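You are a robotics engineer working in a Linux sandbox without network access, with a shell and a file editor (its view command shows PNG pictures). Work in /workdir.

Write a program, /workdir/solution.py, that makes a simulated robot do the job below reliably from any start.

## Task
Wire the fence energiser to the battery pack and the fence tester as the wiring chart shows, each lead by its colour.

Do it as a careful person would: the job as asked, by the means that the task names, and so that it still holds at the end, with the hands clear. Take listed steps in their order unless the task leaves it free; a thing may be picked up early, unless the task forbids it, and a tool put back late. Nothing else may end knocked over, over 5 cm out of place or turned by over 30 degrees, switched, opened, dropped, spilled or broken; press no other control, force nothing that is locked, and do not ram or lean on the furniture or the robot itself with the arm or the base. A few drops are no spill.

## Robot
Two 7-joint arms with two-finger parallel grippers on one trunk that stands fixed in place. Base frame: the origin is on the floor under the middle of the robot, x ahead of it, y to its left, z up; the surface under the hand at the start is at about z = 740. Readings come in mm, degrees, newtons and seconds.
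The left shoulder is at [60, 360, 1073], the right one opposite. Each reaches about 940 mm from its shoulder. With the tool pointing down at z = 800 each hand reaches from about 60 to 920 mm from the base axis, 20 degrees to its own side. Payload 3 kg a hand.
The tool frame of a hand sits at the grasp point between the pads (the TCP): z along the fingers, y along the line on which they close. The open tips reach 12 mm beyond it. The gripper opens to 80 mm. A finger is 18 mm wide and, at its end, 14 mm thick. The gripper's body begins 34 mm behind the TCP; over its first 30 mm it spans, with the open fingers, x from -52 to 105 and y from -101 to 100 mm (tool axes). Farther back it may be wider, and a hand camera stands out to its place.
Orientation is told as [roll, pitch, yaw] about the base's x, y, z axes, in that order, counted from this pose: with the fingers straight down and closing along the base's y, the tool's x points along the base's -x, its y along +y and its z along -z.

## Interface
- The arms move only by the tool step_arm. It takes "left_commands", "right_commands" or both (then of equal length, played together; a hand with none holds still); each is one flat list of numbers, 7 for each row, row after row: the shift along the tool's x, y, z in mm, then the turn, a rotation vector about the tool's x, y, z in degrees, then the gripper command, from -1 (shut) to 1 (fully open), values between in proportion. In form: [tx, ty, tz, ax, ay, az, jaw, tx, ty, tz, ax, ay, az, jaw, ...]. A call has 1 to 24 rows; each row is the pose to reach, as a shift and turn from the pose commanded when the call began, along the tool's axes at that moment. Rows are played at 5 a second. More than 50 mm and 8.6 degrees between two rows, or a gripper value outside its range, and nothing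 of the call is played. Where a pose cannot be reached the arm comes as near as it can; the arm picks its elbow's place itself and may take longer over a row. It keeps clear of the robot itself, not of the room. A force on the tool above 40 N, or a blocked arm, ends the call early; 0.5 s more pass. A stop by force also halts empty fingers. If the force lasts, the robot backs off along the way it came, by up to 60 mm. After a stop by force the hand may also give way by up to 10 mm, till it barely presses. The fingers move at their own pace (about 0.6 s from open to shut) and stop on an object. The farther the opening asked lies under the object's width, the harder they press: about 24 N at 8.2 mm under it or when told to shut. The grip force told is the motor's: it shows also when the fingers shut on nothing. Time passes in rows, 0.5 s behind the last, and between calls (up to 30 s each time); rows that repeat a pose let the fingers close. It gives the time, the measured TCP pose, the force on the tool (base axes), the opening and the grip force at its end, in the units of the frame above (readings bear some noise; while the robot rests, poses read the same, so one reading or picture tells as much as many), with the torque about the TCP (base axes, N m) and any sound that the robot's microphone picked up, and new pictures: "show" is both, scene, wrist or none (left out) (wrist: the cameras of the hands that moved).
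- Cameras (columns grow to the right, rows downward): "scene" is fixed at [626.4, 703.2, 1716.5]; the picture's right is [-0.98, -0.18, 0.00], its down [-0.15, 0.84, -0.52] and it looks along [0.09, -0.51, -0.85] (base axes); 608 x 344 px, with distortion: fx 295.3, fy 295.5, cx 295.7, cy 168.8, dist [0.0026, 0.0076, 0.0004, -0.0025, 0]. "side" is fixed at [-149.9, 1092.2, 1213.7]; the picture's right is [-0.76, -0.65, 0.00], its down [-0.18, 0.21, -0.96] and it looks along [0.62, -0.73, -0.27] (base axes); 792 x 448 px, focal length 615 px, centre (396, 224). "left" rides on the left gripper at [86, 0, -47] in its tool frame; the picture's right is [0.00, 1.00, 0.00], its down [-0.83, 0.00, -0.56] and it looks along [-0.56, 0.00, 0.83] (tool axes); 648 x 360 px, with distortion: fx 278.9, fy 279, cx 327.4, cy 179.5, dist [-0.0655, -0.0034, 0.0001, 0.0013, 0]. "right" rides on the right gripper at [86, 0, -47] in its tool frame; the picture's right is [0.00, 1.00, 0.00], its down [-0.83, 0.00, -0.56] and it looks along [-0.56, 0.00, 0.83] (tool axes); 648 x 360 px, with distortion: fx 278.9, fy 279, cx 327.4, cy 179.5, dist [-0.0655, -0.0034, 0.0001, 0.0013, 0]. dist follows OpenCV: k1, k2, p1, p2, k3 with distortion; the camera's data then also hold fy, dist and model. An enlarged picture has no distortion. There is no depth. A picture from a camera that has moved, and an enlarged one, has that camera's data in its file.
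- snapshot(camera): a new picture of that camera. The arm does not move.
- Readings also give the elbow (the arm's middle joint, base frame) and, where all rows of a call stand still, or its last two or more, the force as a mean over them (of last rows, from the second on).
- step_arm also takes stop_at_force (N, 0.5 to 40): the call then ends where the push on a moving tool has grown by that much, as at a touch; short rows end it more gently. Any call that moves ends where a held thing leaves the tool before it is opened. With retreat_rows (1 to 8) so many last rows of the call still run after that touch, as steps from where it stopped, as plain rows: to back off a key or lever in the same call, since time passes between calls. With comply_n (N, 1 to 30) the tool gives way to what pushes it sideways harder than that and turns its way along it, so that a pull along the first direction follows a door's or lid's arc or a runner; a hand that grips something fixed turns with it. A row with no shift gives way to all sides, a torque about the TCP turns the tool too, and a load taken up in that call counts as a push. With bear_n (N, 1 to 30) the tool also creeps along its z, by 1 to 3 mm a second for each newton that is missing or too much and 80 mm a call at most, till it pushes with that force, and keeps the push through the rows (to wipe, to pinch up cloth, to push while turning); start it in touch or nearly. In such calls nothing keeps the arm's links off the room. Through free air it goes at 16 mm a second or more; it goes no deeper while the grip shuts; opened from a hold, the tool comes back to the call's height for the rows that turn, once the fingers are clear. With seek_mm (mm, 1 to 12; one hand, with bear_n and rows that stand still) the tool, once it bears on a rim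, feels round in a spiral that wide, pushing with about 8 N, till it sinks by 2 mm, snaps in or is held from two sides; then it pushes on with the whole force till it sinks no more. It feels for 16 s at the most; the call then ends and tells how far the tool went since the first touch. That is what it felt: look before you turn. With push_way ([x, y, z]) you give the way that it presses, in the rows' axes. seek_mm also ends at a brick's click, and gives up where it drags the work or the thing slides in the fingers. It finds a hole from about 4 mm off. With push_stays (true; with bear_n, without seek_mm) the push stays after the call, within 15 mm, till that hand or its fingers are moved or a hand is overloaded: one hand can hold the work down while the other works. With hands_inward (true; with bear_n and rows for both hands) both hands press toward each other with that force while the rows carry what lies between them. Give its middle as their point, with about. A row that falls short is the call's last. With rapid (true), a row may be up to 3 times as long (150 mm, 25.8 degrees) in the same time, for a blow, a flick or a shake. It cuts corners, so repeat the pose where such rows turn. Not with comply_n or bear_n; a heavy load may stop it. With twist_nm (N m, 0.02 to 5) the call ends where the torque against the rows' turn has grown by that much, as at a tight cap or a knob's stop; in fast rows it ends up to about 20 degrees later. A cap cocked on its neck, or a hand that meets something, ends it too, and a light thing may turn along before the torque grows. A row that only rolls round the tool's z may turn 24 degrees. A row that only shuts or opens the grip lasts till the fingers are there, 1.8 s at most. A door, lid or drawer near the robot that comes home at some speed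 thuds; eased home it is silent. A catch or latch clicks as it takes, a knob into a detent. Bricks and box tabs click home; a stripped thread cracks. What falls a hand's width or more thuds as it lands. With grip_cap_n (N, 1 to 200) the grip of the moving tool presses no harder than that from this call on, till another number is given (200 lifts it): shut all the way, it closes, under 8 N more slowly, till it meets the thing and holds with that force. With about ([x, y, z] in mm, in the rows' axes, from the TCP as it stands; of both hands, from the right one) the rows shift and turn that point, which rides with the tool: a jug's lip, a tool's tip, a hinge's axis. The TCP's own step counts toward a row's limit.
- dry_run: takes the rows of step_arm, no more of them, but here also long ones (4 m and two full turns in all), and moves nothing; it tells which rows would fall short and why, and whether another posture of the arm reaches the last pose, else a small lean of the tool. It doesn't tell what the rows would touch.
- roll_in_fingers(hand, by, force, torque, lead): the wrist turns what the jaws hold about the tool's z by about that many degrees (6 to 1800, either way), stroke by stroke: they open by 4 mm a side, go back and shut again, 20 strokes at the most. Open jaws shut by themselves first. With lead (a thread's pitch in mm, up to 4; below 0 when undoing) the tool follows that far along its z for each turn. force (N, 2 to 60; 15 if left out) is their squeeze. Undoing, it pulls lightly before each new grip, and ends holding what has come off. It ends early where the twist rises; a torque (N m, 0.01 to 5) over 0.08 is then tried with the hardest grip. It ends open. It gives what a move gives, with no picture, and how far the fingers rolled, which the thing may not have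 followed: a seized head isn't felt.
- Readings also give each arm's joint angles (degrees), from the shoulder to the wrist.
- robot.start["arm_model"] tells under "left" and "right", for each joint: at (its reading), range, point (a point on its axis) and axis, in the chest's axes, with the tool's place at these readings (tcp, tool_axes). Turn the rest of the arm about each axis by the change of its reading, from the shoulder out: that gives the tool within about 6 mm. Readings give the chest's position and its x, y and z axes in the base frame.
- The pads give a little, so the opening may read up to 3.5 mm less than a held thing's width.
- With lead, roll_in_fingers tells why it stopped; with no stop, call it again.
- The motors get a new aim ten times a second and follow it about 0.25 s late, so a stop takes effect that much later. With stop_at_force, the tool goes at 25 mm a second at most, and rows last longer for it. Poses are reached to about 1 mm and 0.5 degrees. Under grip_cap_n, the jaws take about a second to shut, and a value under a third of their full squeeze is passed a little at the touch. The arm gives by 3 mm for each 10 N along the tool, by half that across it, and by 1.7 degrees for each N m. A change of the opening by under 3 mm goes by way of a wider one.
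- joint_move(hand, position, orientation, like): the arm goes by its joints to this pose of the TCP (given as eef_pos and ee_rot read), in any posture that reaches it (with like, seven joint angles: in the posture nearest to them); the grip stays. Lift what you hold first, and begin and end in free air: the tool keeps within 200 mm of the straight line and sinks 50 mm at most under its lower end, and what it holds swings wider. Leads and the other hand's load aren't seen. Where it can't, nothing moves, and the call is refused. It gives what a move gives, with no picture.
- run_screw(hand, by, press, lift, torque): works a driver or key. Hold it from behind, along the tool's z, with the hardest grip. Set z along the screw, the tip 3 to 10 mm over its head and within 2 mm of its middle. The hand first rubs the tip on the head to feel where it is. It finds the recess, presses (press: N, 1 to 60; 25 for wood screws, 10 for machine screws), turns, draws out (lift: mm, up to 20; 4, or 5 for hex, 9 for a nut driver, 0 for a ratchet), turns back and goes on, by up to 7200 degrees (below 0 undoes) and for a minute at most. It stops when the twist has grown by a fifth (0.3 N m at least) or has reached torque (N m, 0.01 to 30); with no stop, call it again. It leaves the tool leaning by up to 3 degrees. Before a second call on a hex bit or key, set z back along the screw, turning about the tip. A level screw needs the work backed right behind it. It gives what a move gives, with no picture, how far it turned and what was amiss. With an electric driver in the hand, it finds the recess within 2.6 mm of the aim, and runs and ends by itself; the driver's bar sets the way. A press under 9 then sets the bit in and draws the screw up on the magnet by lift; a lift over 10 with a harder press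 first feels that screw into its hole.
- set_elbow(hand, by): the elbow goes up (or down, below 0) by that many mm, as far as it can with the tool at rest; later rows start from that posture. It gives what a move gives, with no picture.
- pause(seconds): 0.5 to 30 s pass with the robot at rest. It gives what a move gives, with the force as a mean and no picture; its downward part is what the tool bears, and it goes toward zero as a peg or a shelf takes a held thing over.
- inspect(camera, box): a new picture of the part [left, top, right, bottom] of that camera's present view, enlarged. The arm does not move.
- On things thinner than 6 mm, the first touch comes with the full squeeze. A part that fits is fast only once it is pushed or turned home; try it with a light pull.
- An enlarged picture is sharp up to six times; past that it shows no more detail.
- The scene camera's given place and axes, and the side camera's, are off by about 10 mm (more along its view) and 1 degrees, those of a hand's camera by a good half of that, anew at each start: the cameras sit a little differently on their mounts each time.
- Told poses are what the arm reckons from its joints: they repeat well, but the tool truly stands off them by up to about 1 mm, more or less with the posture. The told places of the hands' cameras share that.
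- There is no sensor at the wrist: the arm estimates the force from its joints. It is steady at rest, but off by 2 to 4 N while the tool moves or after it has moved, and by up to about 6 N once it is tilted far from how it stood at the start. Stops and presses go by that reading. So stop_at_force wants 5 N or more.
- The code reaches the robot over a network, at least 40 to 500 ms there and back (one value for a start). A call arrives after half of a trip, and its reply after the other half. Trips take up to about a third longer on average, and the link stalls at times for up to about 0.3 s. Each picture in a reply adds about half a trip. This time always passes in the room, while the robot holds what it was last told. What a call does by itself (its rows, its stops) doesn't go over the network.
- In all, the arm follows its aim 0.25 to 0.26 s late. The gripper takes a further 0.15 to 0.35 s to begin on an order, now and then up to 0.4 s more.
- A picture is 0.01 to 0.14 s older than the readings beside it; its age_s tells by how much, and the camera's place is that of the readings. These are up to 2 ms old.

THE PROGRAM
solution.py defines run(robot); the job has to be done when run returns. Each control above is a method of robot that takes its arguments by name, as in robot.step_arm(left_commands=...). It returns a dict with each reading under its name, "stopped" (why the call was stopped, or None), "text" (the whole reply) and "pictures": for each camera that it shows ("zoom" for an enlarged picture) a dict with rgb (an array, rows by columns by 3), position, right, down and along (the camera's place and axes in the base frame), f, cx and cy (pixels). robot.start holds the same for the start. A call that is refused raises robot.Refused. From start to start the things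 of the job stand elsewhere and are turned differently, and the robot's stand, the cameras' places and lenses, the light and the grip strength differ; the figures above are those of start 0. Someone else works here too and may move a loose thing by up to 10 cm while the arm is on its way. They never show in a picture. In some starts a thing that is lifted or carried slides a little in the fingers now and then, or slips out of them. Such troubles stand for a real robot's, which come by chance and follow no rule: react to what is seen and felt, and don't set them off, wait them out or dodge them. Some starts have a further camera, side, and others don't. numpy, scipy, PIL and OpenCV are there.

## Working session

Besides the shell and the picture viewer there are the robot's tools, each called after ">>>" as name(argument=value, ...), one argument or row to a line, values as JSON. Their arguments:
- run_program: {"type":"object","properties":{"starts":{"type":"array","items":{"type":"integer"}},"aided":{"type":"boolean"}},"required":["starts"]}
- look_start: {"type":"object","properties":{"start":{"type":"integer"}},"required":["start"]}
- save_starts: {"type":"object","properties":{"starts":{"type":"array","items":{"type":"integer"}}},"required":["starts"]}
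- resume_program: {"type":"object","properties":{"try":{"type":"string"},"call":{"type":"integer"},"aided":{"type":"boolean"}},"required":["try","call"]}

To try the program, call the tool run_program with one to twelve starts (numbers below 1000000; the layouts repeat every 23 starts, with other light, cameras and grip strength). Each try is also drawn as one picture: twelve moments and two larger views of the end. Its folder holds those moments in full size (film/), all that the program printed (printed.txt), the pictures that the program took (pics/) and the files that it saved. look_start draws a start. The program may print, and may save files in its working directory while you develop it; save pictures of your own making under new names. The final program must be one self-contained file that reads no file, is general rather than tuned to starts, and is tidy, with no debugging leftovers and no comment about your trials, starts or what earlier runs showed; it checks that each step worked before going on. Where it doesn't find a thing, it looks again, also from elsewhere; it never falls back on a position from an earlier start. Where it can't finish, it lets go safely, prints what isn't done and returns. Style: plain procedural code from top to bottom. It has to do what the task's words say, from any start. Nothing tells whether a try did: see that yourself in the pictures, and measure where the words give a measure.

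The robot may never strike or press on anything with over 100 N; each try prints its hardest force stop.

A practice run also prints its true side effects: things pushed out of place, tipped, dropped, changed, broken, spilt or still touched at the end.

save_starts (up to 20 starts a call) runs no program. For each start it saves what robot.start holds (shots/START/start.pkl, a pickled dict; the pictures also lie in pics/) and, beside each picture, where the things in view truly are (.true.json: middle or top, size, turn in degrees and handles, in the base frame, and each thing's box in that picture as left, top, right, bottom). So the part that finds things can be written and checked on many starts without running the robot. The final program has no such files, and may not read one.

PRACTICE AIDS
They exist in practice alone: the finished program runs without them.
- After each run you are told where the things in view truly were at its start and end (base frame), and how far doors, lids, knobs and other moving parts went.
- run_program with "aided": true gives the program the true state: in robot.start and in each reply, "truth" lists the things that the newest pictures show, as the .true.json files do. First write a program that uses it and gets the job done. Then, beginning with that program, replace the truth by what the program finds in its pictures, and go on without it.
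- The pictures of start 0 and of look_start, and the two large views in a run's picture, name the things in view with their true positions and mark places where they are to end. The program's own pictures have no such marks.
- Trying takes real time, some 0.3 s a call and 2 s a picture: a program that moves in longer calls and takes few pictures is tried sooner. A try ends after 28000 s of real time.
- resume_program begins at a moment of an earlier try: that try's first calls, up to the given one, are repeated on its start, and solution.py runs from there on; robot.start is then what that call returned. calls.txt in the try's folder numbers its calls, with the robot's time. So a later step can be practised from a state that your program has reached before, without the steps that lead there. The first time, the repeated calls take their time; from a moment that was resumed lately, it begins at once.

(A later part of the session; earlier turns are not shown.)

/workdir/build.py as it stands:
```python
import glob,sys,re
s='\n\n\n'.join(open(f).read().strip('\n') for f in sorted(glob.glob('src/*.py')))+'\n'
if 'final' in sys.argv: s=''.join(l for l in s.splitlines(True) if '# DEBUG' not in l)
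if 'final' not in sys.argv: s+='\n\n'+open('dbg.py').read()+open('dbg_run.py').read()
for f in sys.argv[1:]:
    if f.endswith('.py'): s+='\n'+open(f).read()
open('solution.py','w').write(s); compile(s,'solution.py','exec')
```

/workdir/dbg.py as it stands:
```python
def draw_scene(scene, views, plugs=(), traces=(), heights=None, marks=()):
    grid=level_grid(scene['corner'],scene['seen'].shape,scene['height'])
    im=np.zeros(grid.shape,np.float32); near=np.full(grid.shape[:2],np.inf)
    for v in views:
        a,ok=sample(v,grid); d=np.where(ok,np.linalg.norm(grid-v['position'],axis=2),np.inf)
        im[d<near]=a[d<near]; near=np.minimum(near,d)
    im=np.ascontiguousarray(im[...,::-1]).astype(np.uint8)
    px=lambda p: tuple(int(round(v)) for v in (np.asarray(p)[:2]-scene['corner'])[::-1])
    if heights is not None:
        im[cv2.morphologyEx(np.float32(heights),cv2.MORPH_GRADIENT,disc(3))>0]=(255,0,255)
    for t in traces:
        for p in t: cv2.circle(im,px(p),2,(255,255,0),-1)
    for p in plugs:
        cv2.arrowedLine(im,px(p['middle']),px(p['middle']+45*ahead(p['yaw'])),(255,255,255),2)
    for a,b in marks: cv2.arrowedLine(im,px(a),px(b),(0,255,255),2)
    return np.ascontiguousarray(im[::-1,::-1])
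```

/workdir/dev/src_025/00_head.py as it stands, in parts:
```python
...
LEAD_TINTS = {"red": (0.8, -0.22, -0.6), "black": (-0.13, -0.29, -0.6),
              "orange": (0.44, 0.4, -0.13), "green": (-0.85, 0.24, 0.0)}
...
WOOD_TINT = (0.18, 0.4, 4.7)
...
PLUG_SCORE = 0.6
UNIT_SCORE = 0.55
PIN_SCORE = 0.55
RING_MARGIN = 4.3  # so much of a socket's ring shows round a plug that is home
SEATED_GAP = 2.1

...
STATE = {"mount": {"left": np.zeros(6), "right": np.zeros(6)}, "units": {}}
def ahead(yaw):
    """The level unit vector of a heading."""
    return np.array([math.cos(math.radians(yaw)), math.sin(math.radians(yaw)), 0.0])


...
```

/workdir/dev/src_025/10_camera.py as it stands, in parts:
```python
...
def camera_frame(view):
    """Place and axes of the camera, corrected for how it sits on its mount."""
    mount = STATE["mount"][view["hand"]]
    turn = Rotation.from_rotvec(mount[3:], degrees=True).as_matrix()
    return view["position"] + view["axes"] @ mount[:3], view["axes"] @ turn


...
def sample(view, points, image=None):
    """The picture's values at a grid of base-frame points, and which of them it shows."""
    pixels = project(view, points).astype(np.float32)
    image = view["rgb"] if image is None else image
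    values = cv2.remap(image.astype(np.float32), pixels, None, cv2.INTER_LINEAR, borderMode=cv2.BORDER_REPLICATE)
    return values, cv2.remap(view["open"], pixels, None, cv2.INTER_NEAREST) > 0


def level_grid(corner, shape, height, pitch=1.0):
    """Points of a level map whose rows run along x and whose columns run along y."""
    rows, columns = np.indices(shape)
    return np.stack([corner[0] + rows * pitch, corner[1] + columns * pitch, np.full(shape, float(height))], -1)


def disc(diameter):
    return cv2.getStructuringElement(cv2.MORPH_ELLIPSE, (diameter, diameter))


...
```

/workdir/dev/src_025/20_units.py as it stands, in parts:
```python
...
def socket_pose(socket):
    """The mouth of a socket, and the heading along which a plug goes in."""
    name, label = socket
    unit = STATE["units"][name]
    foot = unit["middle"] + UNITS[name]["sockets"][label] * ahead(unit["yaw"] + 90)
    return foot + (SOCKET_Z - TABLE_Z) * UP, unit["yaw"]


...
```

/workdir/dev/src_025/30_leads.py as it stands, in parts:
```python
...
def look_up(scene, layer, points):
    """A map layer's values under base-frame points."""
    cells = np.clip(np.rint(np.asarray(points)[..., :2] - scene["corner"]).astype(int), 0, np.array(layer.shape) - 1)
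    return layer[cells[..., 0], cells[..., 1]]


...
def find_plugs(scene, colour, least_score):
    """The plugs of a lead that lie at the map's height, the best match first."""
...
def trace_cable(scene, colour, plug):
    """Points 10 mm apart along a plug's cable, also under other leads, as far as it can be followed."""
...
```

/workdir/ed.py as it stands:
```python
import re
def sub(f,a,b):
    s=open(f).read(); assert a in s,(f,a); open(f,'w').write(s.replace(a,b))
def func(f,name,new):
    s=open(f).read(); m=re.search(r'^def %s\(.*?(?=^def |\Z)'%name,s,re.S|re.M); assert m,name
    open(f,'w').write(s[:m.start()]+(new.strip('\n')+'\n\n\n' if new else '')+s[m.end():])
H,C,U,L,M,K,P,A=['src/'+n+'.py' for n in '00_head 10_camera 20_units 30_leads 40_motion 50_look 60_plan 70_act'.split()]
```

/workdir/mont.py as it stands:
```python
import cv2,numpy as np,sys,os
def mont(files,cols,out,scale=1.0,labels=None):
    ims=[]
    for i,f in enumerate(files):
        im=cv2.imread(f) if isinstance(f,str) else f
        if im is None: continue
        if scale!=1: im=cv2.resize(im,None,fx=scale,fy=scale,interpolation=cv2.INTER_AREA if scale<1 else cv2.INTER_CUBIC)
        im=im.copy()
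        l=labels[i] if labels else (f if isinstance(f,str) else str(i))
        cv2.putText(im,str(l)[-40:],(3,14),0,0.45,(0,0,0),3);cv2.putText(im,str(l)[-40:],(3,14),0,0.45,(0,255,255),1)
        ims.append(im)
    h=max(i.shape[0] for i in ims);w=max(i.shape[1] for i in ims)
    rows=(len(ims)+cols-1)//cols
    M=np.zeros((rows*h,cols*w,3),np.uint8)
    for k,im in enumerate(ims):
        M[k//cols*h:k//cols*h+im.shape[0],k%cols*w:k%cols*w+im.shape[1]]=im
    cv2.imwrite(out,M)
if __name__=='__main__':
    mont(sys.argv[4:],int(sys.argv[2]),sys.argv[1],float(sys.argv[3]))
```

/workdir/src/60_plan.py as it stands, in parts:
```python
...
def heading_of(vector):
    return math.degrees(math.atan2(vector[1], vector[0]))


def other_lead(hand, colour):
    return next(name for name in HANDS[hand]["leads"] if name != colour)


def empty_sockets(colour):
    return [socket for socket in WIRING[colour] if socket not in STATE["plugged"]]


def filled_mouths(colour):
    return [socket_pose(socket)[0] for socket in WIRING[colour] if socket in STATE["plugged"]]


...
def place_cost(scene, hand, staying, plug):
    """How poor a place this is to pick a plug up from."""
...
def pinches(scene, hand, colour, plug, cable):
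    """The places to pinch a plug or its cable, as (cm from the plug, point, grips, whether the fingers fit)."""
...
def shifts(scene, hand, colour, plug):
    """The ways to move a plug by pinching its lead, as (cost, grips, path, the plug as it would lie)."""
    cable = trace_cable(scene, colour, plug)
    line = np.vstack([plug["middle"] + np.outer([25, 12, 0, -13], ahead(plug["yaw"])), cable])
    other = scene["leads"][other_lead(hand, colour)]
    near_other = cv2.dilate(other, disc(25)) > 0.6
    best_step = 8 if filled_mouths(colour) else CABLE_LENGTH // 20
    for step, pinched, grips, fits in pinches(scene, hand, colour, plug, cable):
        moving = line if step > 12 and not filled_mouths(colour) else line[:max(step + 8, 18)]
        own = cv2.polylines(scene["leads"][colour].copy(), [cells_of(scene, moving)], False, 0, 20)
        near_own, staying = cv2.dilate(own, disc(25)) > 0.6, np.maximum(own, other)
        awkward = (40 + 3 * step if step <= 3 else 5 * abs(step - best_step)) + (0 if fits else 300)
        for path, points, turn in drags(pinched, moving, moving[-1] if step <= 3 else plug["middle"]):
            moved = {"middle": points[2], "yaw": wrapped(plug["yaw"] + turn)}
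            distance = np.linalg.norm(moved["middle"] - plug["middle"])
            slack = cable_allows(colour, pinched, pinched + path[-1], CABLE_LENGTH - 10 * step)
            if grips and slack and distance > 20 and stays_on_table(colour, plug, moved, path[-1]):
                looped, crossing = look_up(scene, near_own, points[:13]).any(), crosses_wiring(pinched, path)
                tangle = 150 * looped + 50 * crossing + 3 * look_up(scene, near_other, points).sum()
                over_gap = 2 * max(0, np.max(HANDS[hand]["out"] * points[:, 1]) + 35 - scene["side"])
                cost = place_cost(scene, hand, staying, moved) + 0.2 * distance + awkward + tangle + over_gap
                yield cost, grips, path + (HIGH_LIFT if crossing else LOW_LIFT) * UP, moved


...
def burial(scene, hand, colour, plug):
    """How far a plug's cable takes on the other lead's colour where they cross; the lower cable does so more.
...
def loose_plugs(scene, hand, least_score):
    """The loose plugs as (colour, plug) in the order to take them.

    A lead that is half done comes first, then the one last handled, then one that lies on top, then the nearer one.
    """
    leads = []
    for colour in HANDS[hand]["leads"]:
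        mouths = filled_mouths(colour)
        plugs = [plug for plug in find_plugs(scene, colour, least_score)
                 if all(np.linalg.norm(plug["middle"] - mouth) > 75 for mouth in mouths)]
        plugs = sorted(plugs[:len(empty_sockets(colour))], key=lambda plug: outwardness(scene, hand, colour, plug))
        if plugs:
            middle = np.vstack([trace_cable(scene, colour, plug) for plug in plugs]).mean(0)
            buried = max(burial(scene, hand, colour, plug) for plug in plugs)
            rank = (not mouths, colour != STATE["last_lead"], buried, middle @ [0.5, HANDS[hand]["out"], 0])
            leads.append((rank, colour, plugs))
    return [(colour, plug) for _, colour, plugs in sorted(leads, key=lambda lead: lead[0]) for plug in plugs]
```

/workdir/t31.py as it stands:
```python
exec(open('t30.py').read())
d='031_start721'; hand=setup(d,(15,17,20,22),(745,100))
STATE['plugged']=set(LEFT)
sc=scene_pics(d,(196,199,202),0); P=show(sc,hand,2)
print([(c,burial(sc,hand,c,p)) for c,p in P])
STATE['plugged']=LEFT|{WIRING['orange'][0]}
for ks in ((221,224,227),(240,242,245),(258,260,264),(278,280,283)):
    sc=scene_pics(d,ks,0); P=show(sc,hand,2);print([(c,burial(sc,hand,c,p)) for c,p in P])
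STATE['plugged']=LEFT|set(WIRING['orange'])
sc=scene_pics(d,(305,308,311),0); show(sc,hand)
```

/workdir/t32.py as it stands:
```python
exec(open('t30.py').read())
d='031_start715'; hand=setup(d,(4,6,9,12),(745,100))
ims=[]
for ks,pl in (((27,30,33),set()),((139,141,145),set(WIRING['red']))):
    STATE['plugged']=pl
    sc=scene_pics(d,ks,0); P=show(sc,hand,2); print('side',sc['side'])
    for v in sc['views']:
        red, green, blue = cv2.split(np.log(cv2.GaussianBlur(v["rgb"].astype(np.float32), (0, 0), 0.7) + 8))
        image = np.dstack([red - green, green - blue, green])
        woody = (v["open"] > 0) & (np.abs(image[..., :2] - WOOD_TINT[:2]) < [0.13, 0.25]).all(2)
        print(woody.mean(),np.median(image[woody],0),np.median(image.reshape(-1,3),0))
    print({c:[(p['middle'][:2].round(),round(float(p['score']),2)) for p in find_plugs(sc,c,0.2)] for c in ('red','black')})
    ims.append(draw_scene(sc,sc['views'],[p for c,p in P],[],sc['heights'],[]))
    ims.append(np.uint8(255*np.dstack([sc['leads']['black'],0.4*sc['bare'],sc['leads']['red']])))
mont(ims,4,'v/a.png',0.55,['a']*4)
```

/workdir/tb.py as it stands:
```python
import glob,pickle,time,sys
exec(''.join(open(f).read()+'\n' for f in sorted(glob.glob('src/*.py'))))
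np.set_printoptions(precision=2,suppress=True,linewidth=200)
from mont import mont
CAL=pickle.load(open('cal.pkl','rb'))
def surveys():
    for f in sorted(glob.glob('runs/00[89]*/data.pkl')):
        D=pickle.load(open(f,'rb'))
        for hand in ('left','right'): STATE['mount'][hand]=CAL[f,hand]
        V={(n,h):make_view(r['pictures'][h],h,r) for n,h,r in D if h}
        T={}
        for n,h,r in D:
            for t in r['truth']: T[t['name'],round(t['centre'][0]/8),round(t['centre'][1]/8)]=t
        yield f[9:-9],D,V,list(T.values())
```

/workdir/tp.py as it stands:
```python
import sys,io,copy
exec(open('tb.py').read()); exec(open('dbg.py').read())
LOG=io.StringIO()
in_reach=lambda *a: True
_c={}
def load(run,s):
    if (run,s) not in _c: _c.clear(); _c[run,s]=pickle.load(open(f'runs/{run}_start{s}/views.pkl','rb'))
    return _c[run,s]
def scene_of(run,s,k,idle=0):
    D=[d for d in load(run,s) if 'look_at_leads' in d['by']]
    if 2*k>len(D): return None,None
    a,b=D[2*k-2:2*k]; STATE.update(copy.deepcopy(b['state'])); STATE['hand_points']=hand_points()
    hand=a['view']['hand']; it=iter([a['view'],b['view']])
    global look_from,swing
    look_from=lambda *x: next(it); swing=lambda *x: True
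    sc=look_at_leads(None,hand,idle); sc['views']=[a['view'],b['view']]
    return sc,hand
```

```bash
cd /workdir && cat > e18.py <<'EOF'
from ed import *
func(C,'tints','''def table_tint(pixels):
    """The tint of the bare table, which is the warmest of the large, roughly brown areas among these pixels."""
    brown = pixels[(np.abs(pixels[:, :2] - WOOD_TINT[:2]) < [0.3, 0.35]).all(1)]
    if len(brown) < 500:
        return WOOD_TINT
    return np.median(brown[brown[:, 0] > np.percentile(brown[:, 0], 90) - 0.1], 0)


def tints(view):
    """The tint of every pixel against that of the bare table, which takes out exposure and colour cast."""
    if "tints" not in view:
        red, green, blue = cv2.split(np.log(cv2.GaussianBlur(view["rgb"].astype(np.float32), (0, 0), 0.7) + 8))
        image = np.dstack([red - green, green - blue, green])
        view["tints"] = image - np.float32(table_tint(image[view["open"] > 0]))
    return view["tints"]
''')
EOF
python e18.py && cat > t36.py <<'EOF'
exec(open('tp.py').read())
import glob,re
def profile(scene, hand, colour, plug):
    other = scene["leads"][other_lead(hand, colour)]
    cable = np.vstack([plug["middle"] + 12 * ahead(plug["yaw"]), trace_cable(scene, colour, plug)])
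    points = np.linspace(cable[:-1], cable[1:], 10, endpoint=False, axis=1).reshape(-1, 3)
    crossed = look_up(scene, (cv2.dilate(other, disc(9)) > 0.4) & scene["on_table"], points)
    for side in (-90, 90):
        beside = points + [6 * ahead(heading_of(link) + side) for link in np.gradient(points, axis=0)]
        crossed &= maximum_filter1d(look_up(scene, other, beside), 31) > 0.4
    own_colour = np.sign(LEAD_TINTS[colour][0]) * look_up(scene, scene["red_light"], points)
    return (np.median(own_colour) - own_colour) * crossed, crossed, points
out=[]
fs=sorted(glob.glob('runs/01[579]_*/log.txt')+glob.glob('runs/02[014]_*/log.txt')+glob.glob('runs/030_*/log.txt'))[int(sys.argv[1])::2]
for f in fs:
    run,s=f.split('/')[1].split('_start'); s=int(s); acts={}; k=0
    for l in open(f):
        if ' MAP ' in l: k+=1; acts[k]=None
        m=re.search(r'(PICK|TUG) (\w+) \[(.*?)\]( -> \[(.*?)\])?',l)
        if m: acts[k]=(m[1],m[2],np.array(m[3].split(),float),np.array(m[5].split(),float) if m[5] else None)
    for k,act in acts.items():
        sc,hand=scene_of(run,s,k)
        if sc is None: break
        STATE.setdefault('last_lead',None)
        P=[]
        for c,p in loose_plugs(sc,hand,0.6):
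            b,cr,pts=profile(sc,hand,c,p); i=b.argmax(); crop=None
            if cr.any():
                v=min(sc['views'],key=lambda v:np.linalg.norm(camera_frame(v)[0]-pts[i])+1000*(not sample(v,pts[i][None,None])[1].all()))
                crop=np.uint8(sample(v,level_grid(pts[i][:2]-30,(120,120),745.5,0.5))[0])[::-1,::-1,::-1]
            P.append(dict(c=c,p=p,b=b,cr=cr,crop=crop,own=len(filled_mouths(c)),oth=len(filled_mouths(other_lead(hand,c))),pts=pts))
        out.append(dict(run=run,s=s,k=k,hand=hand,act=act,P=P,edge=STATE['edge'],mouths=[socket_pose(x) for x in STATE['plugged']]))
pickle.dump(out,open(f'dev/bur{sys.argv[1]}.pkl','wb'))
EOF
(OMP_NUM_THREADS=1 python t36.py 0 & OMP_NUM_THREADS=1 python t36.py 1; wait); ls -la dev/bur*
```

```text
-rw-r--r-- 1 agent agent 32194052 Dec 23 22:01 dev/bur0.pkl
-rw-r--r-- 1 agent agent 27203836 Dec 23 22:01 dev/bur1.pkl
```

```bash
cd /workdir && cat > t37.py <<'EOF'
import pickle,numpy as np,cv2
from mont import mont
np.set_printoptions(precision=2,suppress=True,linewidth=200)
D=pickle.load(open('dev/bur0.pkl','rb'))+pickle.load(open('dev/bur1.pkl','rb')); print(len(D))
seen=set(); L={'left':[],'right':[]}
for d in D:
    if not d['act']: continue
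    cand=[p for p in d['P'] if p['c']==d['act'][1]]
    if not cand: continue
    p=min(cand,key=lambda p:np.linalg.norm(p['p']['middle'][:2]-d['act'][2][:2])) if d['act'][0]=='PICK' else cand[0]
    if p['oth']==0 and p['cr'].any() and p['b'].max()>0.3:
        step=np.linalg.norm(p['pts'][:,:2]-d['act'][2][:2],axis=1).argmin()//10
        L[d['hand']].append((p['b'].max(),p['crop'],f"{p['b'].max():.2f} {p['c'][:2]}{p['own']} {d['act'][0][0]}{step}/{p['b'].argmax()//10}",f"{d['s']}:{d['k']}"))
A=[x for h in L for x in sorted(L[h],key=lambda x:-x[0])]
print(len(L['left']),len(L['right']))
ims=[]
for a in A:
    im=cv2.resize(np.ascontiguousarray(a[1]),(140,140)); cv2.putText(im,a[3],(2,135),0,0.45,(255,255,255),1); ims.append(im)
mont(ims,13,'v/a.png',1,[a[2] for a in A])
EOF
python t37.py
```

```text
917
38 25
```

View /workdir/v/a.png

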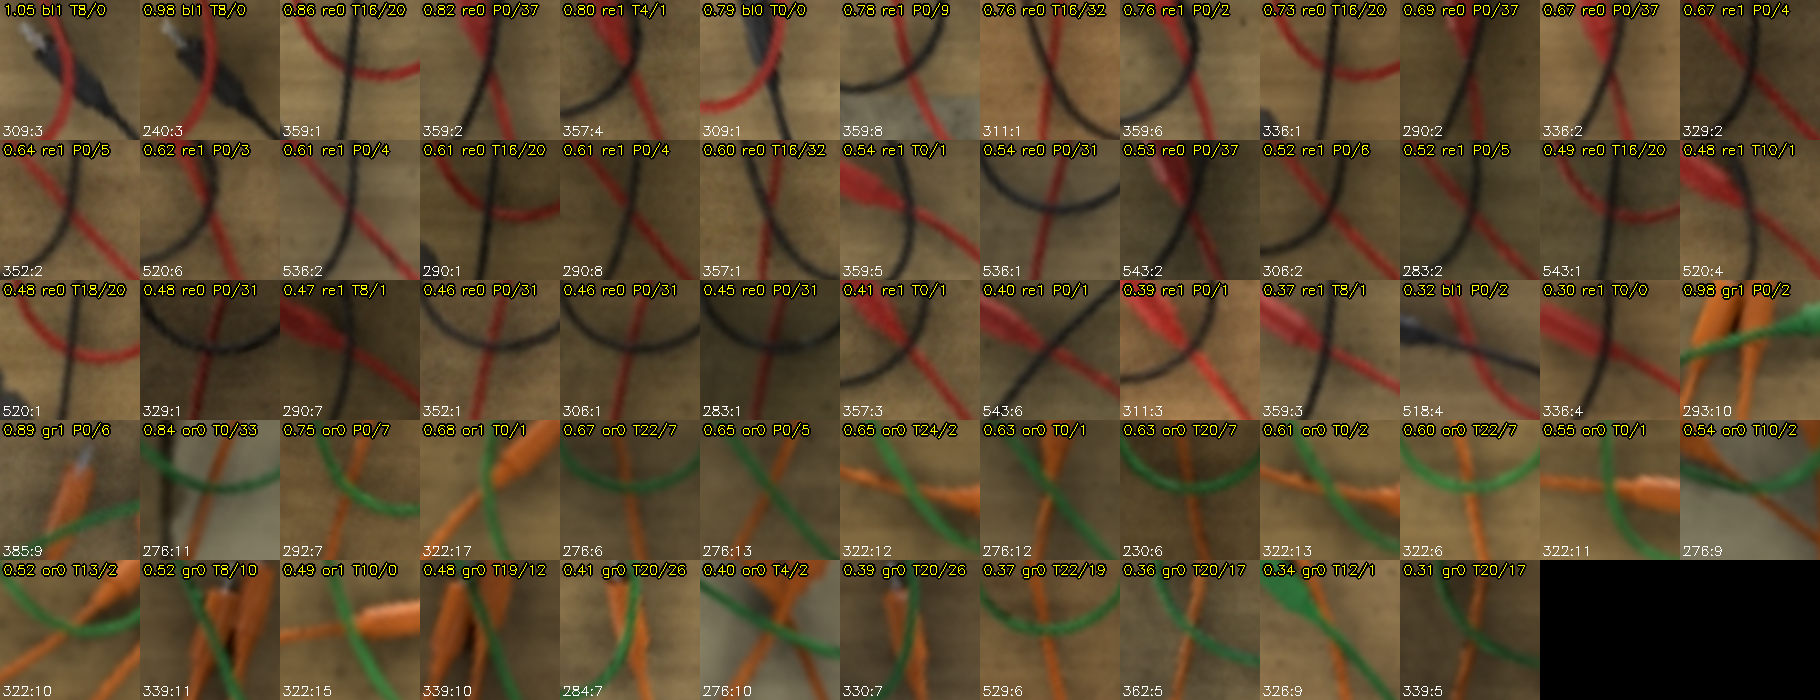

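```bash
cd /workdir && cat > t38.py <<'EOF'
import pickle,numpy as np,collections
D=pickle.load(open('dev/bur0.pkl','rb'))+pickle.load(open('dev/bur1.pkl','rb'))
T=collections.defaultdict(list); seen=set()
for d in D:
    key=(d['run'],d['s'],d['hand'])
    if key in seen: continue
    seen.add(key); v=[]
    for c in (('red','black') if d['hand']=='left' else ('orange','green')):
        ps=[p for p in d['P'] if p['c']==c]
        x=[p['b'][p['cr']].max() for p in ps if p['cr'].any()]
        v.append(('%.2f'%max(x) if x else '-')+('' if len(ps)==2 else f'({len(ps)})'))
    T[d['hand'],d['s']%23].append('/'.join(v))
for k in sorted(T):
    if any(x!='-/-' for x in T[k]): print(k,'  '.join(T[k]))
print('other plug unswung, whole-lead tugs')
R=[];Wd=[]
for d in D:
    a=d['act']
    if a and a[0]=='TUG':
        ps=[p for p in d['P'] if p['c']==a[1]]
        if not ps: continue
        step=np.linalg.norm(ps[0]['pts'][:,:2]-a[2][:2],axis=1).argmin()//10-1
        if ps[0]['own']==0:
            R.append((round(min(p['p']['middle'][0] for p in ps)+a[3][0]-a[2][0]-d['edge']),int(step),d['s'],d['s']%23,d['k']))
        w=[abs((m-a[2][:3])@[-np.sin(np.radians(y)),np.cos(np.radians(y)),0]) for m,y in d['mouths']]
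        if w and min(w)<55: Wd.append((ps[0]['own'],ps[0]['oth'],round(min(w)),int(step),d['s'],d['k']))
print(len(R),sorted(R)[:22]); print(sorted(Wd))
EOF
python t38.py
```

```text
('left', 4) 0.73/0.12  0.81/0.15  0.78/0.18  0.90/0.24
('left', 6) 0.83/0.16  0.85/0.11  0.98/0.23  0.77/0.09  0.63/0.13
('left', 7) 0.45/0.26  0.48/0.33  0.46/0.37  0.47/0.35  0.44/0.29  0.54/0.29
('left', 9) 0.02/0.85  0.10/0.73
('left', 10) -0.13/-(1)  0.04/0.79
('left', 12) 0.78/0.11  0.64/0.17  0.70/0.23  0.76/0.23  0.60/0.11
('left', 14) 0.61/0.15  0.75/0.12  0.86/0.11  0.49/0.41  0.66/0.21  0.49/0.29  0.74/0.13  0.48/0.32  0.61/0.16
('right', 0) 0.64/0.39  0.69/0.23  0.61/0.27  0.61/0.31  0.73/0.25  0.64/0.28  0.59/0.38
('right', 2) 0.76/0.16  0.72/0.17  0.74/0.19
('right', 4) 0.67/0.19  0.69/0.22  0.59/0.20  0.68/0.20
('right', 5) 0.81/0.20  0.75/0.20
('right', 7) -/-  -/-  -(1)/-  -/-  -/-  -/-
('right', 8) -(1)/0.54  -(1)/0.43
('right', 13) 0.59/0.26  0.65/0.27  0.63/-
('right', 16) 0.75/0.26
('right', 17) 0.74/0.31  0.66/0.31  0.67/0.42  0.82/0.37  0.68/0.28
other plug unswung, whole-lead tugs
213 [(-56, 14, 283, 7, 5), (-14, 23, 322, 0, 12), (-6, 19, 231, 1, 5), (6, 18, 339, 17, 10), (9, 19, 339, 17, 9), (14, 7, 339, 17, 11), (22, 15, 520, 14, 8), (34, 19, 276, 0, 7), (36, 5, 311, 12, 6), (48, 19, 230, 0, 7), (53, -1, 322, 0, 13), (55, 25, 359, 14, 9), (66, 21, 322, 0, 8), (74, -1, 704, 14, 2), (75, 13, 276, 0, 16), (75, 19, 318, 19, 3), (77, 19, 320, 21, 4), (78, 25, 312, 13, 12), (84, -1, 322, 0, 11), (87, 19, 372, 4, 5), (87, 19, 627, 6, 6), (89, 19, 277, 1, 4)]
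[(0, 2, 4, 19, 283, 3), (0, 2, 4, 19, 306, 3), (0, 2, 5, 19, 329, 3), (0, 2, 5, 19, 352, 3), (0, 2, 8, 19, 536, 3), (0, 2, 26, -1, 283, 4), (0, 2, 26, -1, 306, 4), (0, 2, 26, 25, 359, 9), (0, 2, 28, 25, 312, 12), (0, 2, 35, 23, 311, 4), (0, 2, 42, 23, 357, 6), (0, 2, 46, 14, 283, 5), (0, 2, 49, 13, 276, 16), (1, 2, 5, -1, 543, 9), (1, 2, 20, 7, 543, 11), (1, 2, 26, 7, 304, 5), (1, 2, 33, -1, 520, 10), (1, 2, 40, 2, 352, 6), (1, 2, 40, 3, 536, 6), (1, 2, 41, 3, 290, 10), (1, 2, 48, 3, 329, 5), (1, 2, 51, 5, 543, 8)]
```

```bash
cd /workdir && grep -n "buried" -A2 src/60_plan.py | head -20 && cat > e19.py <<'EOF'
from ed import *
sub(P,'''            buried = max(burial(scene, hand, colour, plug) for plug in plugs)
''','''            hidden = len(empty_sockets(colour)) - len(plugs)
            buried = max(burial(scene, hand, colour, plug) for plug in plugs) or HIDDEN_BURIAL * hidden
''')
sub(H,'''PIN_SCORE = 0.55
''','''PIN_SCORE = 0.55
HIDDEN_BURIAL = 0.6  # a plug that is not seen probably lies under the other lead
''')
sub(P,'''    for step, pinched, grips, fits in pinches(scene, hand, colour, plug, cable):
        moving = line if step > 12 and not filled_mouths(colour) else line[:max(step + 8, 18)]
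''','''    leeway = min(end["middle"][0] for end in [plug, *find_plugs(scene, colour, PLUG_SCORE)[:2]]) - STATE["edge"] - 70
    for step, pinched, grips, fits in pinches(scene, hand, colour, plug, cable):
        both_ends = step > 12 and not filled_mouths(colour)
        moving = line if both_ends else line[:max(step + 8, 18)]
''')
sub(P,'''                cost = place_cost(scene, hand, staying, moved) + 0.2 * distance + awkward + tangle + over_gap
''','''                risk = tangle + over_gap + both_ends * max(0, -path[-1][0] - leeway)
                cost = place_cost(scene, hand, staying, moved) + 0.2 * distance + awkward + risk
''')
EOF
python e19.py && python build.py && python t31.py | cut -c1-200 | grep -v "^   \[(" | sed -n '2,6p;22,40p'; python t32.py | cut -c1-220
```

```text
229:            buried = max(burial(scene, hand, colour, plug) for plug in plugs)
230:            rank = (not mouths, colour != STATE["last_lead"], buried, middle @ [0.5, HANDS[hand]["out"], 0])
231-            leads.append((rank, colour, plugs))
232-    return [(colour, plug) for _, colour, plugs in sorted(leads, key=lambda lead: lead[0]) for plug in plugs]
[('green', array([ 884., -173.]), -36.0, 0.86), ('green', array([ 846., -228.]), -36.0, 0.86), ('orange', array([ 722., -270.]), 11.0, 0.86)] 557.0
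grips [] True
    62 False 7 [ 681. -158.  752. -127.    0.    0.] [-194.   60.   16.] [ 686. -145.  746.] -45
    67 False 7 [ 681. -158.  752. -127.    0.    0.] [-194.   80.   16.] [ 682. -138.  746.] -49
[('green', np.float64(0.3919762670993805)), ('green', np.float64(0.4299921691417694)), ('orange', np.float64(-0.0))]
[('orange', array([ 681., -266.]), -55.0, 0.75), ('green', array([ 838., -180.]), -4.0, 0.88), ('green', array([ 816., -224.]), -2.0, 0.87)] 557.0
grips [array([ 677., -260.,  756.,  -55.,   35.,    0.])] True
    77 False 0 [ 609. -174.  752.  -49.    0.    0.] [112. 140.  16.] [ 686. -145.  746.] -111
    80 False 1 [ 609. -174.  752.  -49.    0.    0.] [ 94. 140.  16.] [ 677. -148.  746.] -106
[('orange', np.float64(0.7672514766454697)), ('green', np.float64(0.20146697759628296)), ('green', np.float64(0.4069140553474426))]
[('green', array([ 772., -190.]), -64.0, 0.88), ('green', array([ 716., -189.]), -67.0, 0.88)] 557.0
grips [] True
    106 False 3 [ 772. -190.  758.  -79.  -15.    0.] [-87. -80.  16.] [ 685. -270.  746.] -97
    109 True 3 [ 772. -190.  758.  -79.  -15.    0.] [ -87. -100.   16.] [ 685. -290.  746.] -97
    112 False 3 [ 772. -190.  758.  -79.  -15.    0.] [-69. -80.  16.] [ 703. -270.  746.] -92
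    113 True 3 [ 772. -190.  758.  -79.  -15.    0.] [ -87. -120.   16.] [ 685. -310.  746.] -97
    116 True 3 [ 772. -190.  758.  -79.  -15.    0.] [ -69. -100.   16.] [ 703. -290.  746.] -93
    116 True 3 [ 772. -190.  758.  -79.  -15.    0.] [ -87. -140.   16.] [ 685. -330.  746.] -98
cal True [-0.62 -1.47 -3.87 -0.06 -0.23  0.13]
[('red', array([851., 382.]), 19.0, 0.86), ('red', array([829., 446.]), 19.0, 0.87), ('black', array([885., 525.]), 18.0, 0.82), ('black', array([864., 590.]), 18.0, 0.86)] 557.0
grips [] True
   [(0, [851.0, 382.0], 0, True), (1, [816.0, 371.0], 0, True), (3, [797.0, 365.0], 0, False), (5, [777.0, 359.0], 0, False), (7, [758.0, 354.0], 0, False), (9, [739.0, 347.0], 0, True), (11, [720.0, 341.0], 0, True), (1
    43 True 6 [652. 365. 754. 107. -15.   0.] [-165.   60.   16.] [684. 390. 746.] 4
    45 True 6 [652. 365. 754. 107. -15.   0.] [-165.   80.   16.] [681. 397. 746.] 0
side inf
0.3160665294924554 [0.22 0.32 4.6 ] [0.31 0.46 4.67]
0.16511059670781894 [0.19 0.2  4.89] [0.33 0.48 4.54]
{'red': [(array([829., 446.]), 0.87), (array([851., 382.]), 0.86)], 'black': [(array([864., 590.]), 0.86), (array([885., 525.]), 0.82)]}
[('black', array([885., 525.]), 18.0, 0.82), ('black', array([864., 590.]), 18.0, 0.86)] 557.0
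grips [array([878., 523., 756.,  30.,  35.,   0.])] True
   [(0, [885.0, 525.0], 12, True), (1, [850.0, 514.0], 10, True), (3, [831.0, 508.0], 19, True), (5, [812.0, 500.0], 23, True), (7, [794.0, 492.0], 22, True), (9, [775.0, 485.0], 21, True), (11, [756.0, 479.0], 22, True)
    45 True 21 [689. 500. 752. 107.   0.   0.] [-202.   40.   16.] [683. 522. 746.] 5
    46 True 21 [689. 500. 752. 107.   0.   0.] [-202.   60.   16.] [682. 528. 746.] 1
side inf
0.31301440329218105 [0.22 0.32 4.61] [0.31 0.46 4.68]
0.170670438957476 [0.19 0.2  4.94] [0.33 0.48 4.63]
{'red': [(array([724., 297.]), 0.54), (array([729., 147.]), 0.52)], 'black': [(array([864., 590.]), 0.86), (array([885., 525.]), 0.82)]}
```

View /workdir/v/a.png

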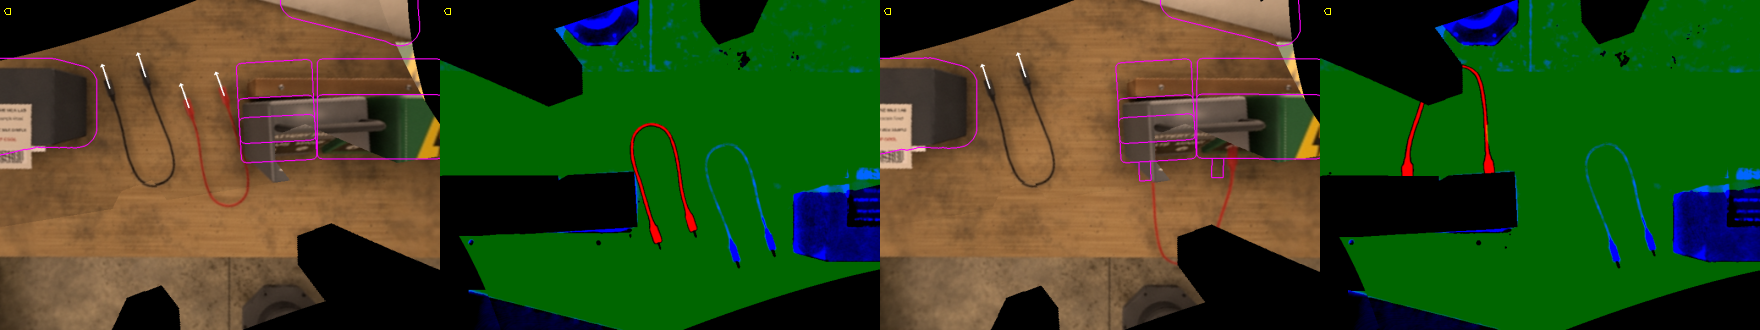

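>>> save_starts(
  starts=[1000,1001,1002,1003,1004,1005,1006,1007,1008,1009,1010,1011,1012,1013,1014,1015,1016,1017,1018,1019],
)

```text
shots/1000: start.pkl, pics/000_scene.true.json, pics/000_right.true.json, pics/000_left.true.json, pics/000_side.true.json
shots/1001: start.pkl, pics/000_scene.true.json, pics/000_right.true.json, pics/000_left.true.json, pics/000_side.true.json
shots/1002: start.pkl, pics/000_scene.true.json, pics/000_right.true.json, pics/000_left.true.json, pics/000_side.true.json
shots/1003: start.pkl, pics/000_scene.true.json, pics/000_right.true.json, pics/000_left.true.json, pics/000_side.true.json
shots/1004: start.pkl, pics/000_scene.true.json, pics/000_right.true.json, pics/000_left.true.json, pics/000_side.true.json
shots/1005: start.pkl, pics/000_scene.true.json, pics/000_right.true.json, pics/000_left.true.json, pics/000_side.true.json
shots/1006: start.pkl, pics/000_scene.true.json, pics/000_right.true.json, pics/000_left.true.json, pics/000_side.true.json
shots/1007: start.pkl, pics/000_scene.true.json, pics/000_right.true.json, pics/000_left.true.json, pics/000_side.true.json
shots/1008: start.pkl, pics/000_scene.true.json, pics/000_right.true.json, pics/000_left.true.json, pics/000_side.true.json
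shots/1009: start.pkl, pics/000_scene.true.json, pics/000_right.true.json, pics/000_left.true.json, pics/000_side.true.json
shots/1010: start.pkl, pics/000_scene.true.json, pics/000_right.true.json, pics/000_left.true.json, pics/000_side.true.json
shots/1011: start.pkl, pics/000_scene.true.json, pics/000_right.true.json, pics/000_left.true.json, pics/000_side.true.json
shots/1012: start.pkl, pics/000_scene.true.json, pics/000_right.true.json, pics/000_left.true.json, pics/000_side.true.json
shots/1013: start.pkl, pics/000_scene.true.json, pics/000_right.true.json, pics/000_left.true.json, pics/000_side.true.json
shots/1014: start.pkl, pics/000_scene.true.json, pics/000_right.true.json, pics/000_left.true.json, pics/000_side.true.json
shots/1015: start.pkl, pics/000_scene.true.json, pics/000_right.true.json, pics/000_left.true.json, pics/000_side.true.json
shots/1016: start.pkl, pics/000_scene.true.json, pics/000_right.true.json, pics/000_left.true.json, pics/000_side.true.json
shots/1017: start.pkl, pics/000_scene.true.json, pics/000_right.true.json, pics/000_left.true.json, pics/000_side.true.json
shots/1018: start.pkl, pics/000_scene.true.json, pics/000_right.true.json, pics/000_left.true.json, pics/000_side.true.json
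shots/1019: start.pkl, pics/000_scene.true.json, pics/000_right.true.json, pics/000_left.true.json, pics/000_side.true.json
```

```bash
cd /workdir; ls shots | wc -l; ls shots/1000 shots/1000/pics; df -h /workdir | tail -1
```

```text
47
shots/1000:
pics
start.pkl

shots/1000/pics:
000_left.json
000_left.png
000_left.true.json
000_right.json
000_right.png
000_right.true.json
000_scene.json
000_scene.png
000_scene.true.json
000_side.json
000_side.png
000_side.true.json
/dev/vda        252G   16G   66G  20% /
```

>>> save_starts(
  starts=[1020,1021,1022,1023,1024,1025,1026,1027,1028,1029,1030,1031,1032,1033,1034,1035,1036,1037,1038,1039],
)

```text
shots/1020: start.pkl, pics/000_scene.true.json, pics/000_right.true.json, pics/000_left.true.json, pics/000_side.true.json
shots/1021: start.pkl, pics/000_scene.true.json, pics/000_right.true.json, pics/000_left.true.json, pics/000_side.true.json
shots/1022: start.pkl, pics/000_scene.true.json, pics/000_right.true.json, pics/000_left.true.json, pics/000_side.true.json
shots/1023: start.pkl, pics/000_scene.true.json, pics/000_right.true.json, pics/000_left.true.json, pics/000_side.true.json
shots/1024: start.pkl, pics/000_scene.true.json, pics/000_right.true.json, pics/000_left.true.json, pics/000_side.true.json
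shots/1025: start.pkl, pics/000_scene.true.json, pics/000_right.true.json, pics/000_left.true.json, pics/000_side.true.json
shots/1026: start.pkl, pics/000_scene.true.json, pics/000_right.true.json, pics/000_left.true.json, pics/000_side.true.json
shots/1027: start.pkl, pics/000_scene.true.json, pics/000_right.true.json, pics/000_left.true.json, pics/000_side.true.json
shots/1028: start.pkl, pics/000_scene.true.json, pics/000_right.true.json, pics/000_left.true.json, pics/000_side.true.json
shots/1029: start.pkl, pics/000_scene.true.json, pics/000_right.true.json, pics/000_left.true.json, pics/000_side.true.json
shots/1030: start.pkl, pics/000_scene.true.json, pics/000_right.true.json, pics/000_left.true.json, pics/000_side.true.json
shots/1031: start.pkl, pics/000_scene.true.json, pics/000_right.true.json, pics/000_left.true.json, pics/000_side.true.json
shots/1032: start.pkl, pics/000_scene.true.json, pics/000_right.true.json, pics/000_left.true.json, pics/000_side.true.json
shots/1033: start.pkl, pics/000_scene.true.json, pics/000_right.true.json, pics/000_left.true.json, pics/000_side.true.json
shots/1034: start.pkl, pics/000_scene.true.json, pics/000_right.true.json, pics/000_left.true.json, pics/000_side.true.json
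shots/1035: start.pkl, pics/000_scene.true.json, pics/000_right.true.json, pics/000_left.true.json, pics/000_side.true.json
shots/1036: start.pkl, pics/000_scene.true.json, pics/000_right.true.json, pics/000_left.true.json, pics/000_side.true.json
shots/1037: start.pkl, pics/000_scene.true.json, pics/000_right.true.json, pics/000_left.true.json, pics/000_side.true.json
shots/1038: start.pkl, pics/000_scene.true.json, pics/000_right.true.json, pics/000_left.true.json, pics/000_side.true.json
shots/1039: start.pkl, pics/000_scene.true.json, pics/000_right.true.json, pics/000_left.true.json, pics/000_side.true.json
```

>>> save_starts(
  starts=[1040,1041,1042,1043,1044,1045,1046,1047,1048,1049,1050,1051,1052,1053,1054,1055,1056,1057,1058,1059],
)

```text
shots/1040: start.pkl, pics/000_scene.true.json, pics/000_right.true.json, pics/000_left.true.json, pics/000_side.true.json
shots/1041: start.pkl, pics/000_scene.true.json, pics/000_right.true.json, pics/000_left.true.json, pics/000_side.true.json
shots/1042: start.pkl, pics/000_scene.true.json, pics/000_right.true.json, pics/000_left.true.json, pics/000_side.true.json
shots/1043: start.pkl, pics/000_scene.true.json, pics/000_right.true.json, pics/000_left.true.json, pics/000_side.true.json
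shots/1044: start.pkl, pics/000_scene.true.json, pics/000_right.true.json, pics/000_left.true.json, pics/000_side.true.json
shots/1045: start.pkl, pics/000_scene.true.json, pics/000_right.true.json, pics/000_left.true.json, pics/000_side.true.json
shots/1046: start.pkl, pics/000_scene.true.json, pics/000_right.true.json, pics/000_left.true.json, pics/000_side.true.json
shots/1047: start.pkl, pics/000_scene.true.json, pics/000_right.true.json, pics/000_left.true.json, pics/000_side.true.json
shots/1048: start.pkl, pics/000_scene.true.json, pics/000_right.true.json, pics/000_left.true.json, pics/000_side.true.json
shots/1049: start.pkl, pics/000_scene.true.json, pics/000_right.true.json, pics/000_left.true.json, pics/000_side.true.json
shots/1050: start.pkl, pics/000_scene.true.json, pics/000_right.true.json, pics/000_left.true.json, pics/000_side.true.json
shots/1051: start.pkl, pics/000_scene.true.json, pics/000_right.true.json, pics/000_left.true.json, pics/000_side.true.json
shots/1052: start.pkl, pics/000_scene.true.json, pics/000_right.true.json, pics/000_left.true.json, pics/000_side.true.json
shots/1053: start.pkl, pics/000_scene.true.json, pics/000_right.true.json, pics/000_left.true.json, pics/000_side.true.json
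shots/1054: start.pkl, pics/000_scene.true.json, pics/000_right.true.json, pics/000_left.true.json, pics/000_side.true.json
shots/1055: start.pkl, pics/000_scene.true.json, pics/000_right.true.json, pics/000_left.true.json, pics/000_side.true.json
shots/1056: start.pkl, pics/000_scene.true.json, pics/000_right.true.json, pics/000_left.true.json, pics/000_side.true.json
shots/1057: start.pkl, pics/000_scene.true.json, pics/000_right.true.json, pics/000_left.true.json, pics/000_side.true.json
shots/1058: start.pkl, pics/000_scene.true.json, pics/000_right.true.json, pics/000_left.true.json, pics/000_side.true.json
shots/1059: start.pkl, pics/000_scene.true.json, pics/000_right.true.json, pics/000_left.true.json, pics/000_side.true.json
```

>>> save_starts(
  starts=[1060,1061,1062,1063,1064,1065,1066,1067,1068,1069,1070,1071,1072,1073,1074,1075,1076,1077,1078,1079],
)

```text
shots/1060: start.pkl, pics/000_scene.true.json, pics/000_right.true.json, pics/000_left.true.json, pics/000_side.true.json
shots/1061: start.pkl, pics/000_scene.true.json, pics/000_right.true.json, pics/000_left.true.json, pics/000_side.true.json
shots/1062: start.pkl, pics/000_scene.true.json, pics/000_right.true.json, pics/000_left.true.json, pics/000_side.true.json
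shots/1063: start.pkl, pics/000_scene.true.json, pics/000_right.true.json, pics/000_left.true.json, pics/000_side.true.json
shots/1064: start.pkl, pics/000_scene.true.json, pics/000_right.true.json, pics/000_left.true.json, pics/000_side.true.json
shots/1065: start.pkl, pics/000_scene.true.json, pics/000_right.true.json, pics/000_left.true.json, pics/000_side.true.json
shots/1066: start.pkl, pics/000_scene.true.json, pics/000_right.true.json, pics/000_left.true.json, pics/000_side.true.json
shots/1067: start.pkl, pics/000_scene.true.json, pics/000_right.true.json, pics/000_left.true.json, pics/000_side.true.json
shots/1068: start.pkl, pics/000_scene.true.json, pics/000_right.true.json, pics/000_left.true.json, pics/000_side.true.json
shots/1069: start.pkl, pics/000_scene.true.json, pics/000_right.true.json, pics/000_left.true.json, pics/000_side.true.json
shots/1070: start.pkl, pics/000_scene.true.json, pics/000_right.true.json, pics/000_left.true.json, pics/000_side.true.json
shots/1071: start.pkl, pics/000_scene.true.json, pics/000_right.true.json, pics/000_left.true.json, pics/000_side.true.json
shots/1072: start.pkl, pics/000_scene.true.json, pics/000_right.true.json, pics/000_left.true.json, pics/000_side.true.json
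shots/1073: start.pkl, pics/000_scene.true.json, pics/000_right.true.json, pics/000_left.true.json, pics/000_side.true.json
shots/1074: start.pkl, pics/000_scene.true.json, pics/000_right.true.json, pics/000_left.true.json, pics/000_side.true.json
shots/1075: start.pkl, pics/000_scene.true.json, pics/000_right.true.json, pics/000_left.true.json, pics/000_side.true.json
shots/1076: start.pkl, pics/000_scene.true.json, pics/000_right.true.json, pics/000_left.true.json, pics/000_side.true.json
shots/1077: start.pkl, pics/000_scene.true.json, pics/000_right.true.json, pics/000_left.true.json, pics/000_side.true.json
shots/1078: start.pkl, pics/000_scene.true.json, pics/000_right.true.json, pics/000_left.true.json, pics/000_side.true.json
shots/1079: start.pkl, pics/000_scene.true.json, pics/000_right.true.json, pics/000_left.true.json, pics/000_side.true.json
```

>>> save_starts(
  starts=[1080,1081,1082,1083,1084,1085,1086,1087,1088,1089,1090,1091,1092,1093,1094,1095,1096,1097,1098,1099],
)

```text
shots/1080: start.pkl, pics/000_scene.true.json, pics/000_right.true.json, pics/000_left.true.json, pics/000_side.true.json
shots/1081: start.pkl, pics/000_scene.true.json, pics/000_right.true.json, pics/000_left.true.json, pics/000_side.true.json
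shots/1082: start.pkl, pics/000_scene.true.json, pics/000_right.true.json, pics/000_left.true.json, pics/000_side.true.json
shots/1083: start.pkl, pics/000_scene.true.json, pics/000_right.true.json, pics/000_left.true.json, pics/000_side.true.json
shots/1084: start.pkl, pics/000_scene.true.json, pics/000_right.true.json, pics/000_left.true.json, pics/000_side.true.json
shots/1085: start.pkl, pics/000_scene.true.json, pics/000_right.true.json, pics/000_left.true.json, pics/000_side.true.json
shots/1086: start.pkl, pics/000_scene.true.json, pics/000_right.true.json, pics/000_left.true.json, pics/000_side.true.json
shots/1087: start.pkl, pics/000_scene.true.json, pics/000_right.true.json, pics/000_left.true.json, pics/000_side.true.json
shots/1088: start.pkl, pics/000_scene.true.json, pics/000_right.true.json, pics/000_left.true.json, pics/000_side.true.json
shots/1089: start.pkl, pics/000_scene.true.json, pics/000_right.true.json, pics/000_left.true.json, pics/000_side.true.json
shots/1090: start.pkl, pics/000_scene.true.json, pics/000_right.true.json, pics/000_left.true.json, pics/000_side.true.json
shots/1091: start.pkl, pics/000_scene.true.json, pics/000_right.true.json, pics/000_left.true.json, pics/000_side.true.json
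shots/1092: start.pkl, pics/000_scene.true.json, pics/000_right.true.json, pics/000_left.true.json, pics/000_side.true.json
shots/1093: start.pkl, pics/000_scene.true.json, pics/000_right.true.json, pics/000_left.true.json, pics/000_side.true.json
shots/1094: start.pkl, pics/000_scene.true.json, pics/000_right.true.json, pics/000_left.true.json, pics/000_side.true.json
shots/1095: start.pkl, pics/000_scene.true.json, pics/000_right.true.json, pics/000_left.true.json, pics/000_side.true.json
shots/1096: start.pkl, pics/000_scene.true.json, pics/000_right.true.json, pics/000_left.true.json, pics/000_side.true.json
shots/1097: start.pkl, pics/000_scene.true.json, pics/000_right.true.json, pics/000_left.true.json, pics/000_side.true.json
shots/1098: start.pkl, pics/000_scene.true.json, pics/000_right.true.json, pics/000_left.true.json, pics/000_side.true.json
shots/1099: start.pkl, pics/000_scene.true.json, pics/000_right.true.json, pics/000_left.true.json, pics/000_side.true.json
```

>>> save_starts(
  starts=[1100,1101,1102,1103,1104,1105,1106,1107,1108,1109,1110,1111,1112,1113,1114,1115,1116,1117,1118,1119],
)

```text
shots/1100: start.pkl, pics/000_scene.true.json, pics/000_right.true.json, pics/000_left.true.json, pics/000_side.true.json
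shots/1101: start.pkl, pics/000_scene.true.json, pics/000_right.true.json, pics/000_left.true.json, pics/000_side.true.json
shots/1102: start.pkl, pics/000_scene.true.json, pics/000_right.true.json, pics/000_left.true.json, pics/000_side.true.json
shots/1103: start.pkl, pics/000_scene.true.json, pics/000_right.true.json, pics/000_left.true.json, pics/000_side.true.json
shots/1104: start.pkl, pics/000_scene.true.json, pics/000_right.true.json, pics/000_left.true.json, pics/000_side.true.json
shots/1105: start.pkl, pics/000_scene.true.json, pics/000_right.true.json, pics/000_left.true.json, pics/000_side.true.json
shots/1106: start.pkl, pics/000_scene.true.json, pics/000_right.true.json, pics/000_left.true.json, pics/000_side.true.json
shots/1107: start.pkl, pics/000_scene.true.json, pics/000_right.true.json, pics/000_left.true.json, pics/000_side.true.json
shots/1108: start.pkl, pics/000_scene.true.json, pics/000_right.true.json, pics/000_left.true.json, pics/000_side.true.json
shots/1109: start.pkl, pics/000_scene.true.json, pics/000_right.true.json, pics/000_left.true.json, pics/000_side.true.json
shots/1110: start.pkl, pics/000_scene.true.json, pics/000_right.true.json, pics/000_left.true.json, pics/000_side.true.json
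shots/1111: start.pkl, pics/000_scene.true.json, pics/000_right.true.json, pics/000_left.true.json, pics/000_side.true.json
shots/1112: start.pkl, pics/000_scene.true.json, pics/000_right.true.json, pics/000_left.true.json, pics/000_side.true.json
shots/1113: start.pkl, pics/000_scene.true.json, pics/000_right.true.json, pics/000_left.true.json, pics/000_side.true.json
shots/1114: start.pkl, pics/000_scene.true.json, pics/000_right.true.json, pics/000_left.true.json, pics/000_side.true.json
shots/1115: start.pkl, pics/000_scene.true.json, pics/000_right.true.json, pics/000_left.true.json, pics/000_side.true.json
shots/1116: start.pkl, pics/000_scene.true.json, pics/000_right.true.json, pics/000_left.true.json, pics/000_side.true.json
shots/1117: start.pkl, pics/000_scene.true.json, pics/000_right.true.json, pics/000_left.true.json, pics/000_side.true.json
shots/1118: start.pkl, pics/000_scene.true.json, pics/000_right.true.json, pics/000_left.true.json, pics/000_side.true.json
shots/1119: start.pkl, pics/000_scene.true.json, pics/000_right.true.json, pics/000_left.true.json, pics/000_side.true.json
```

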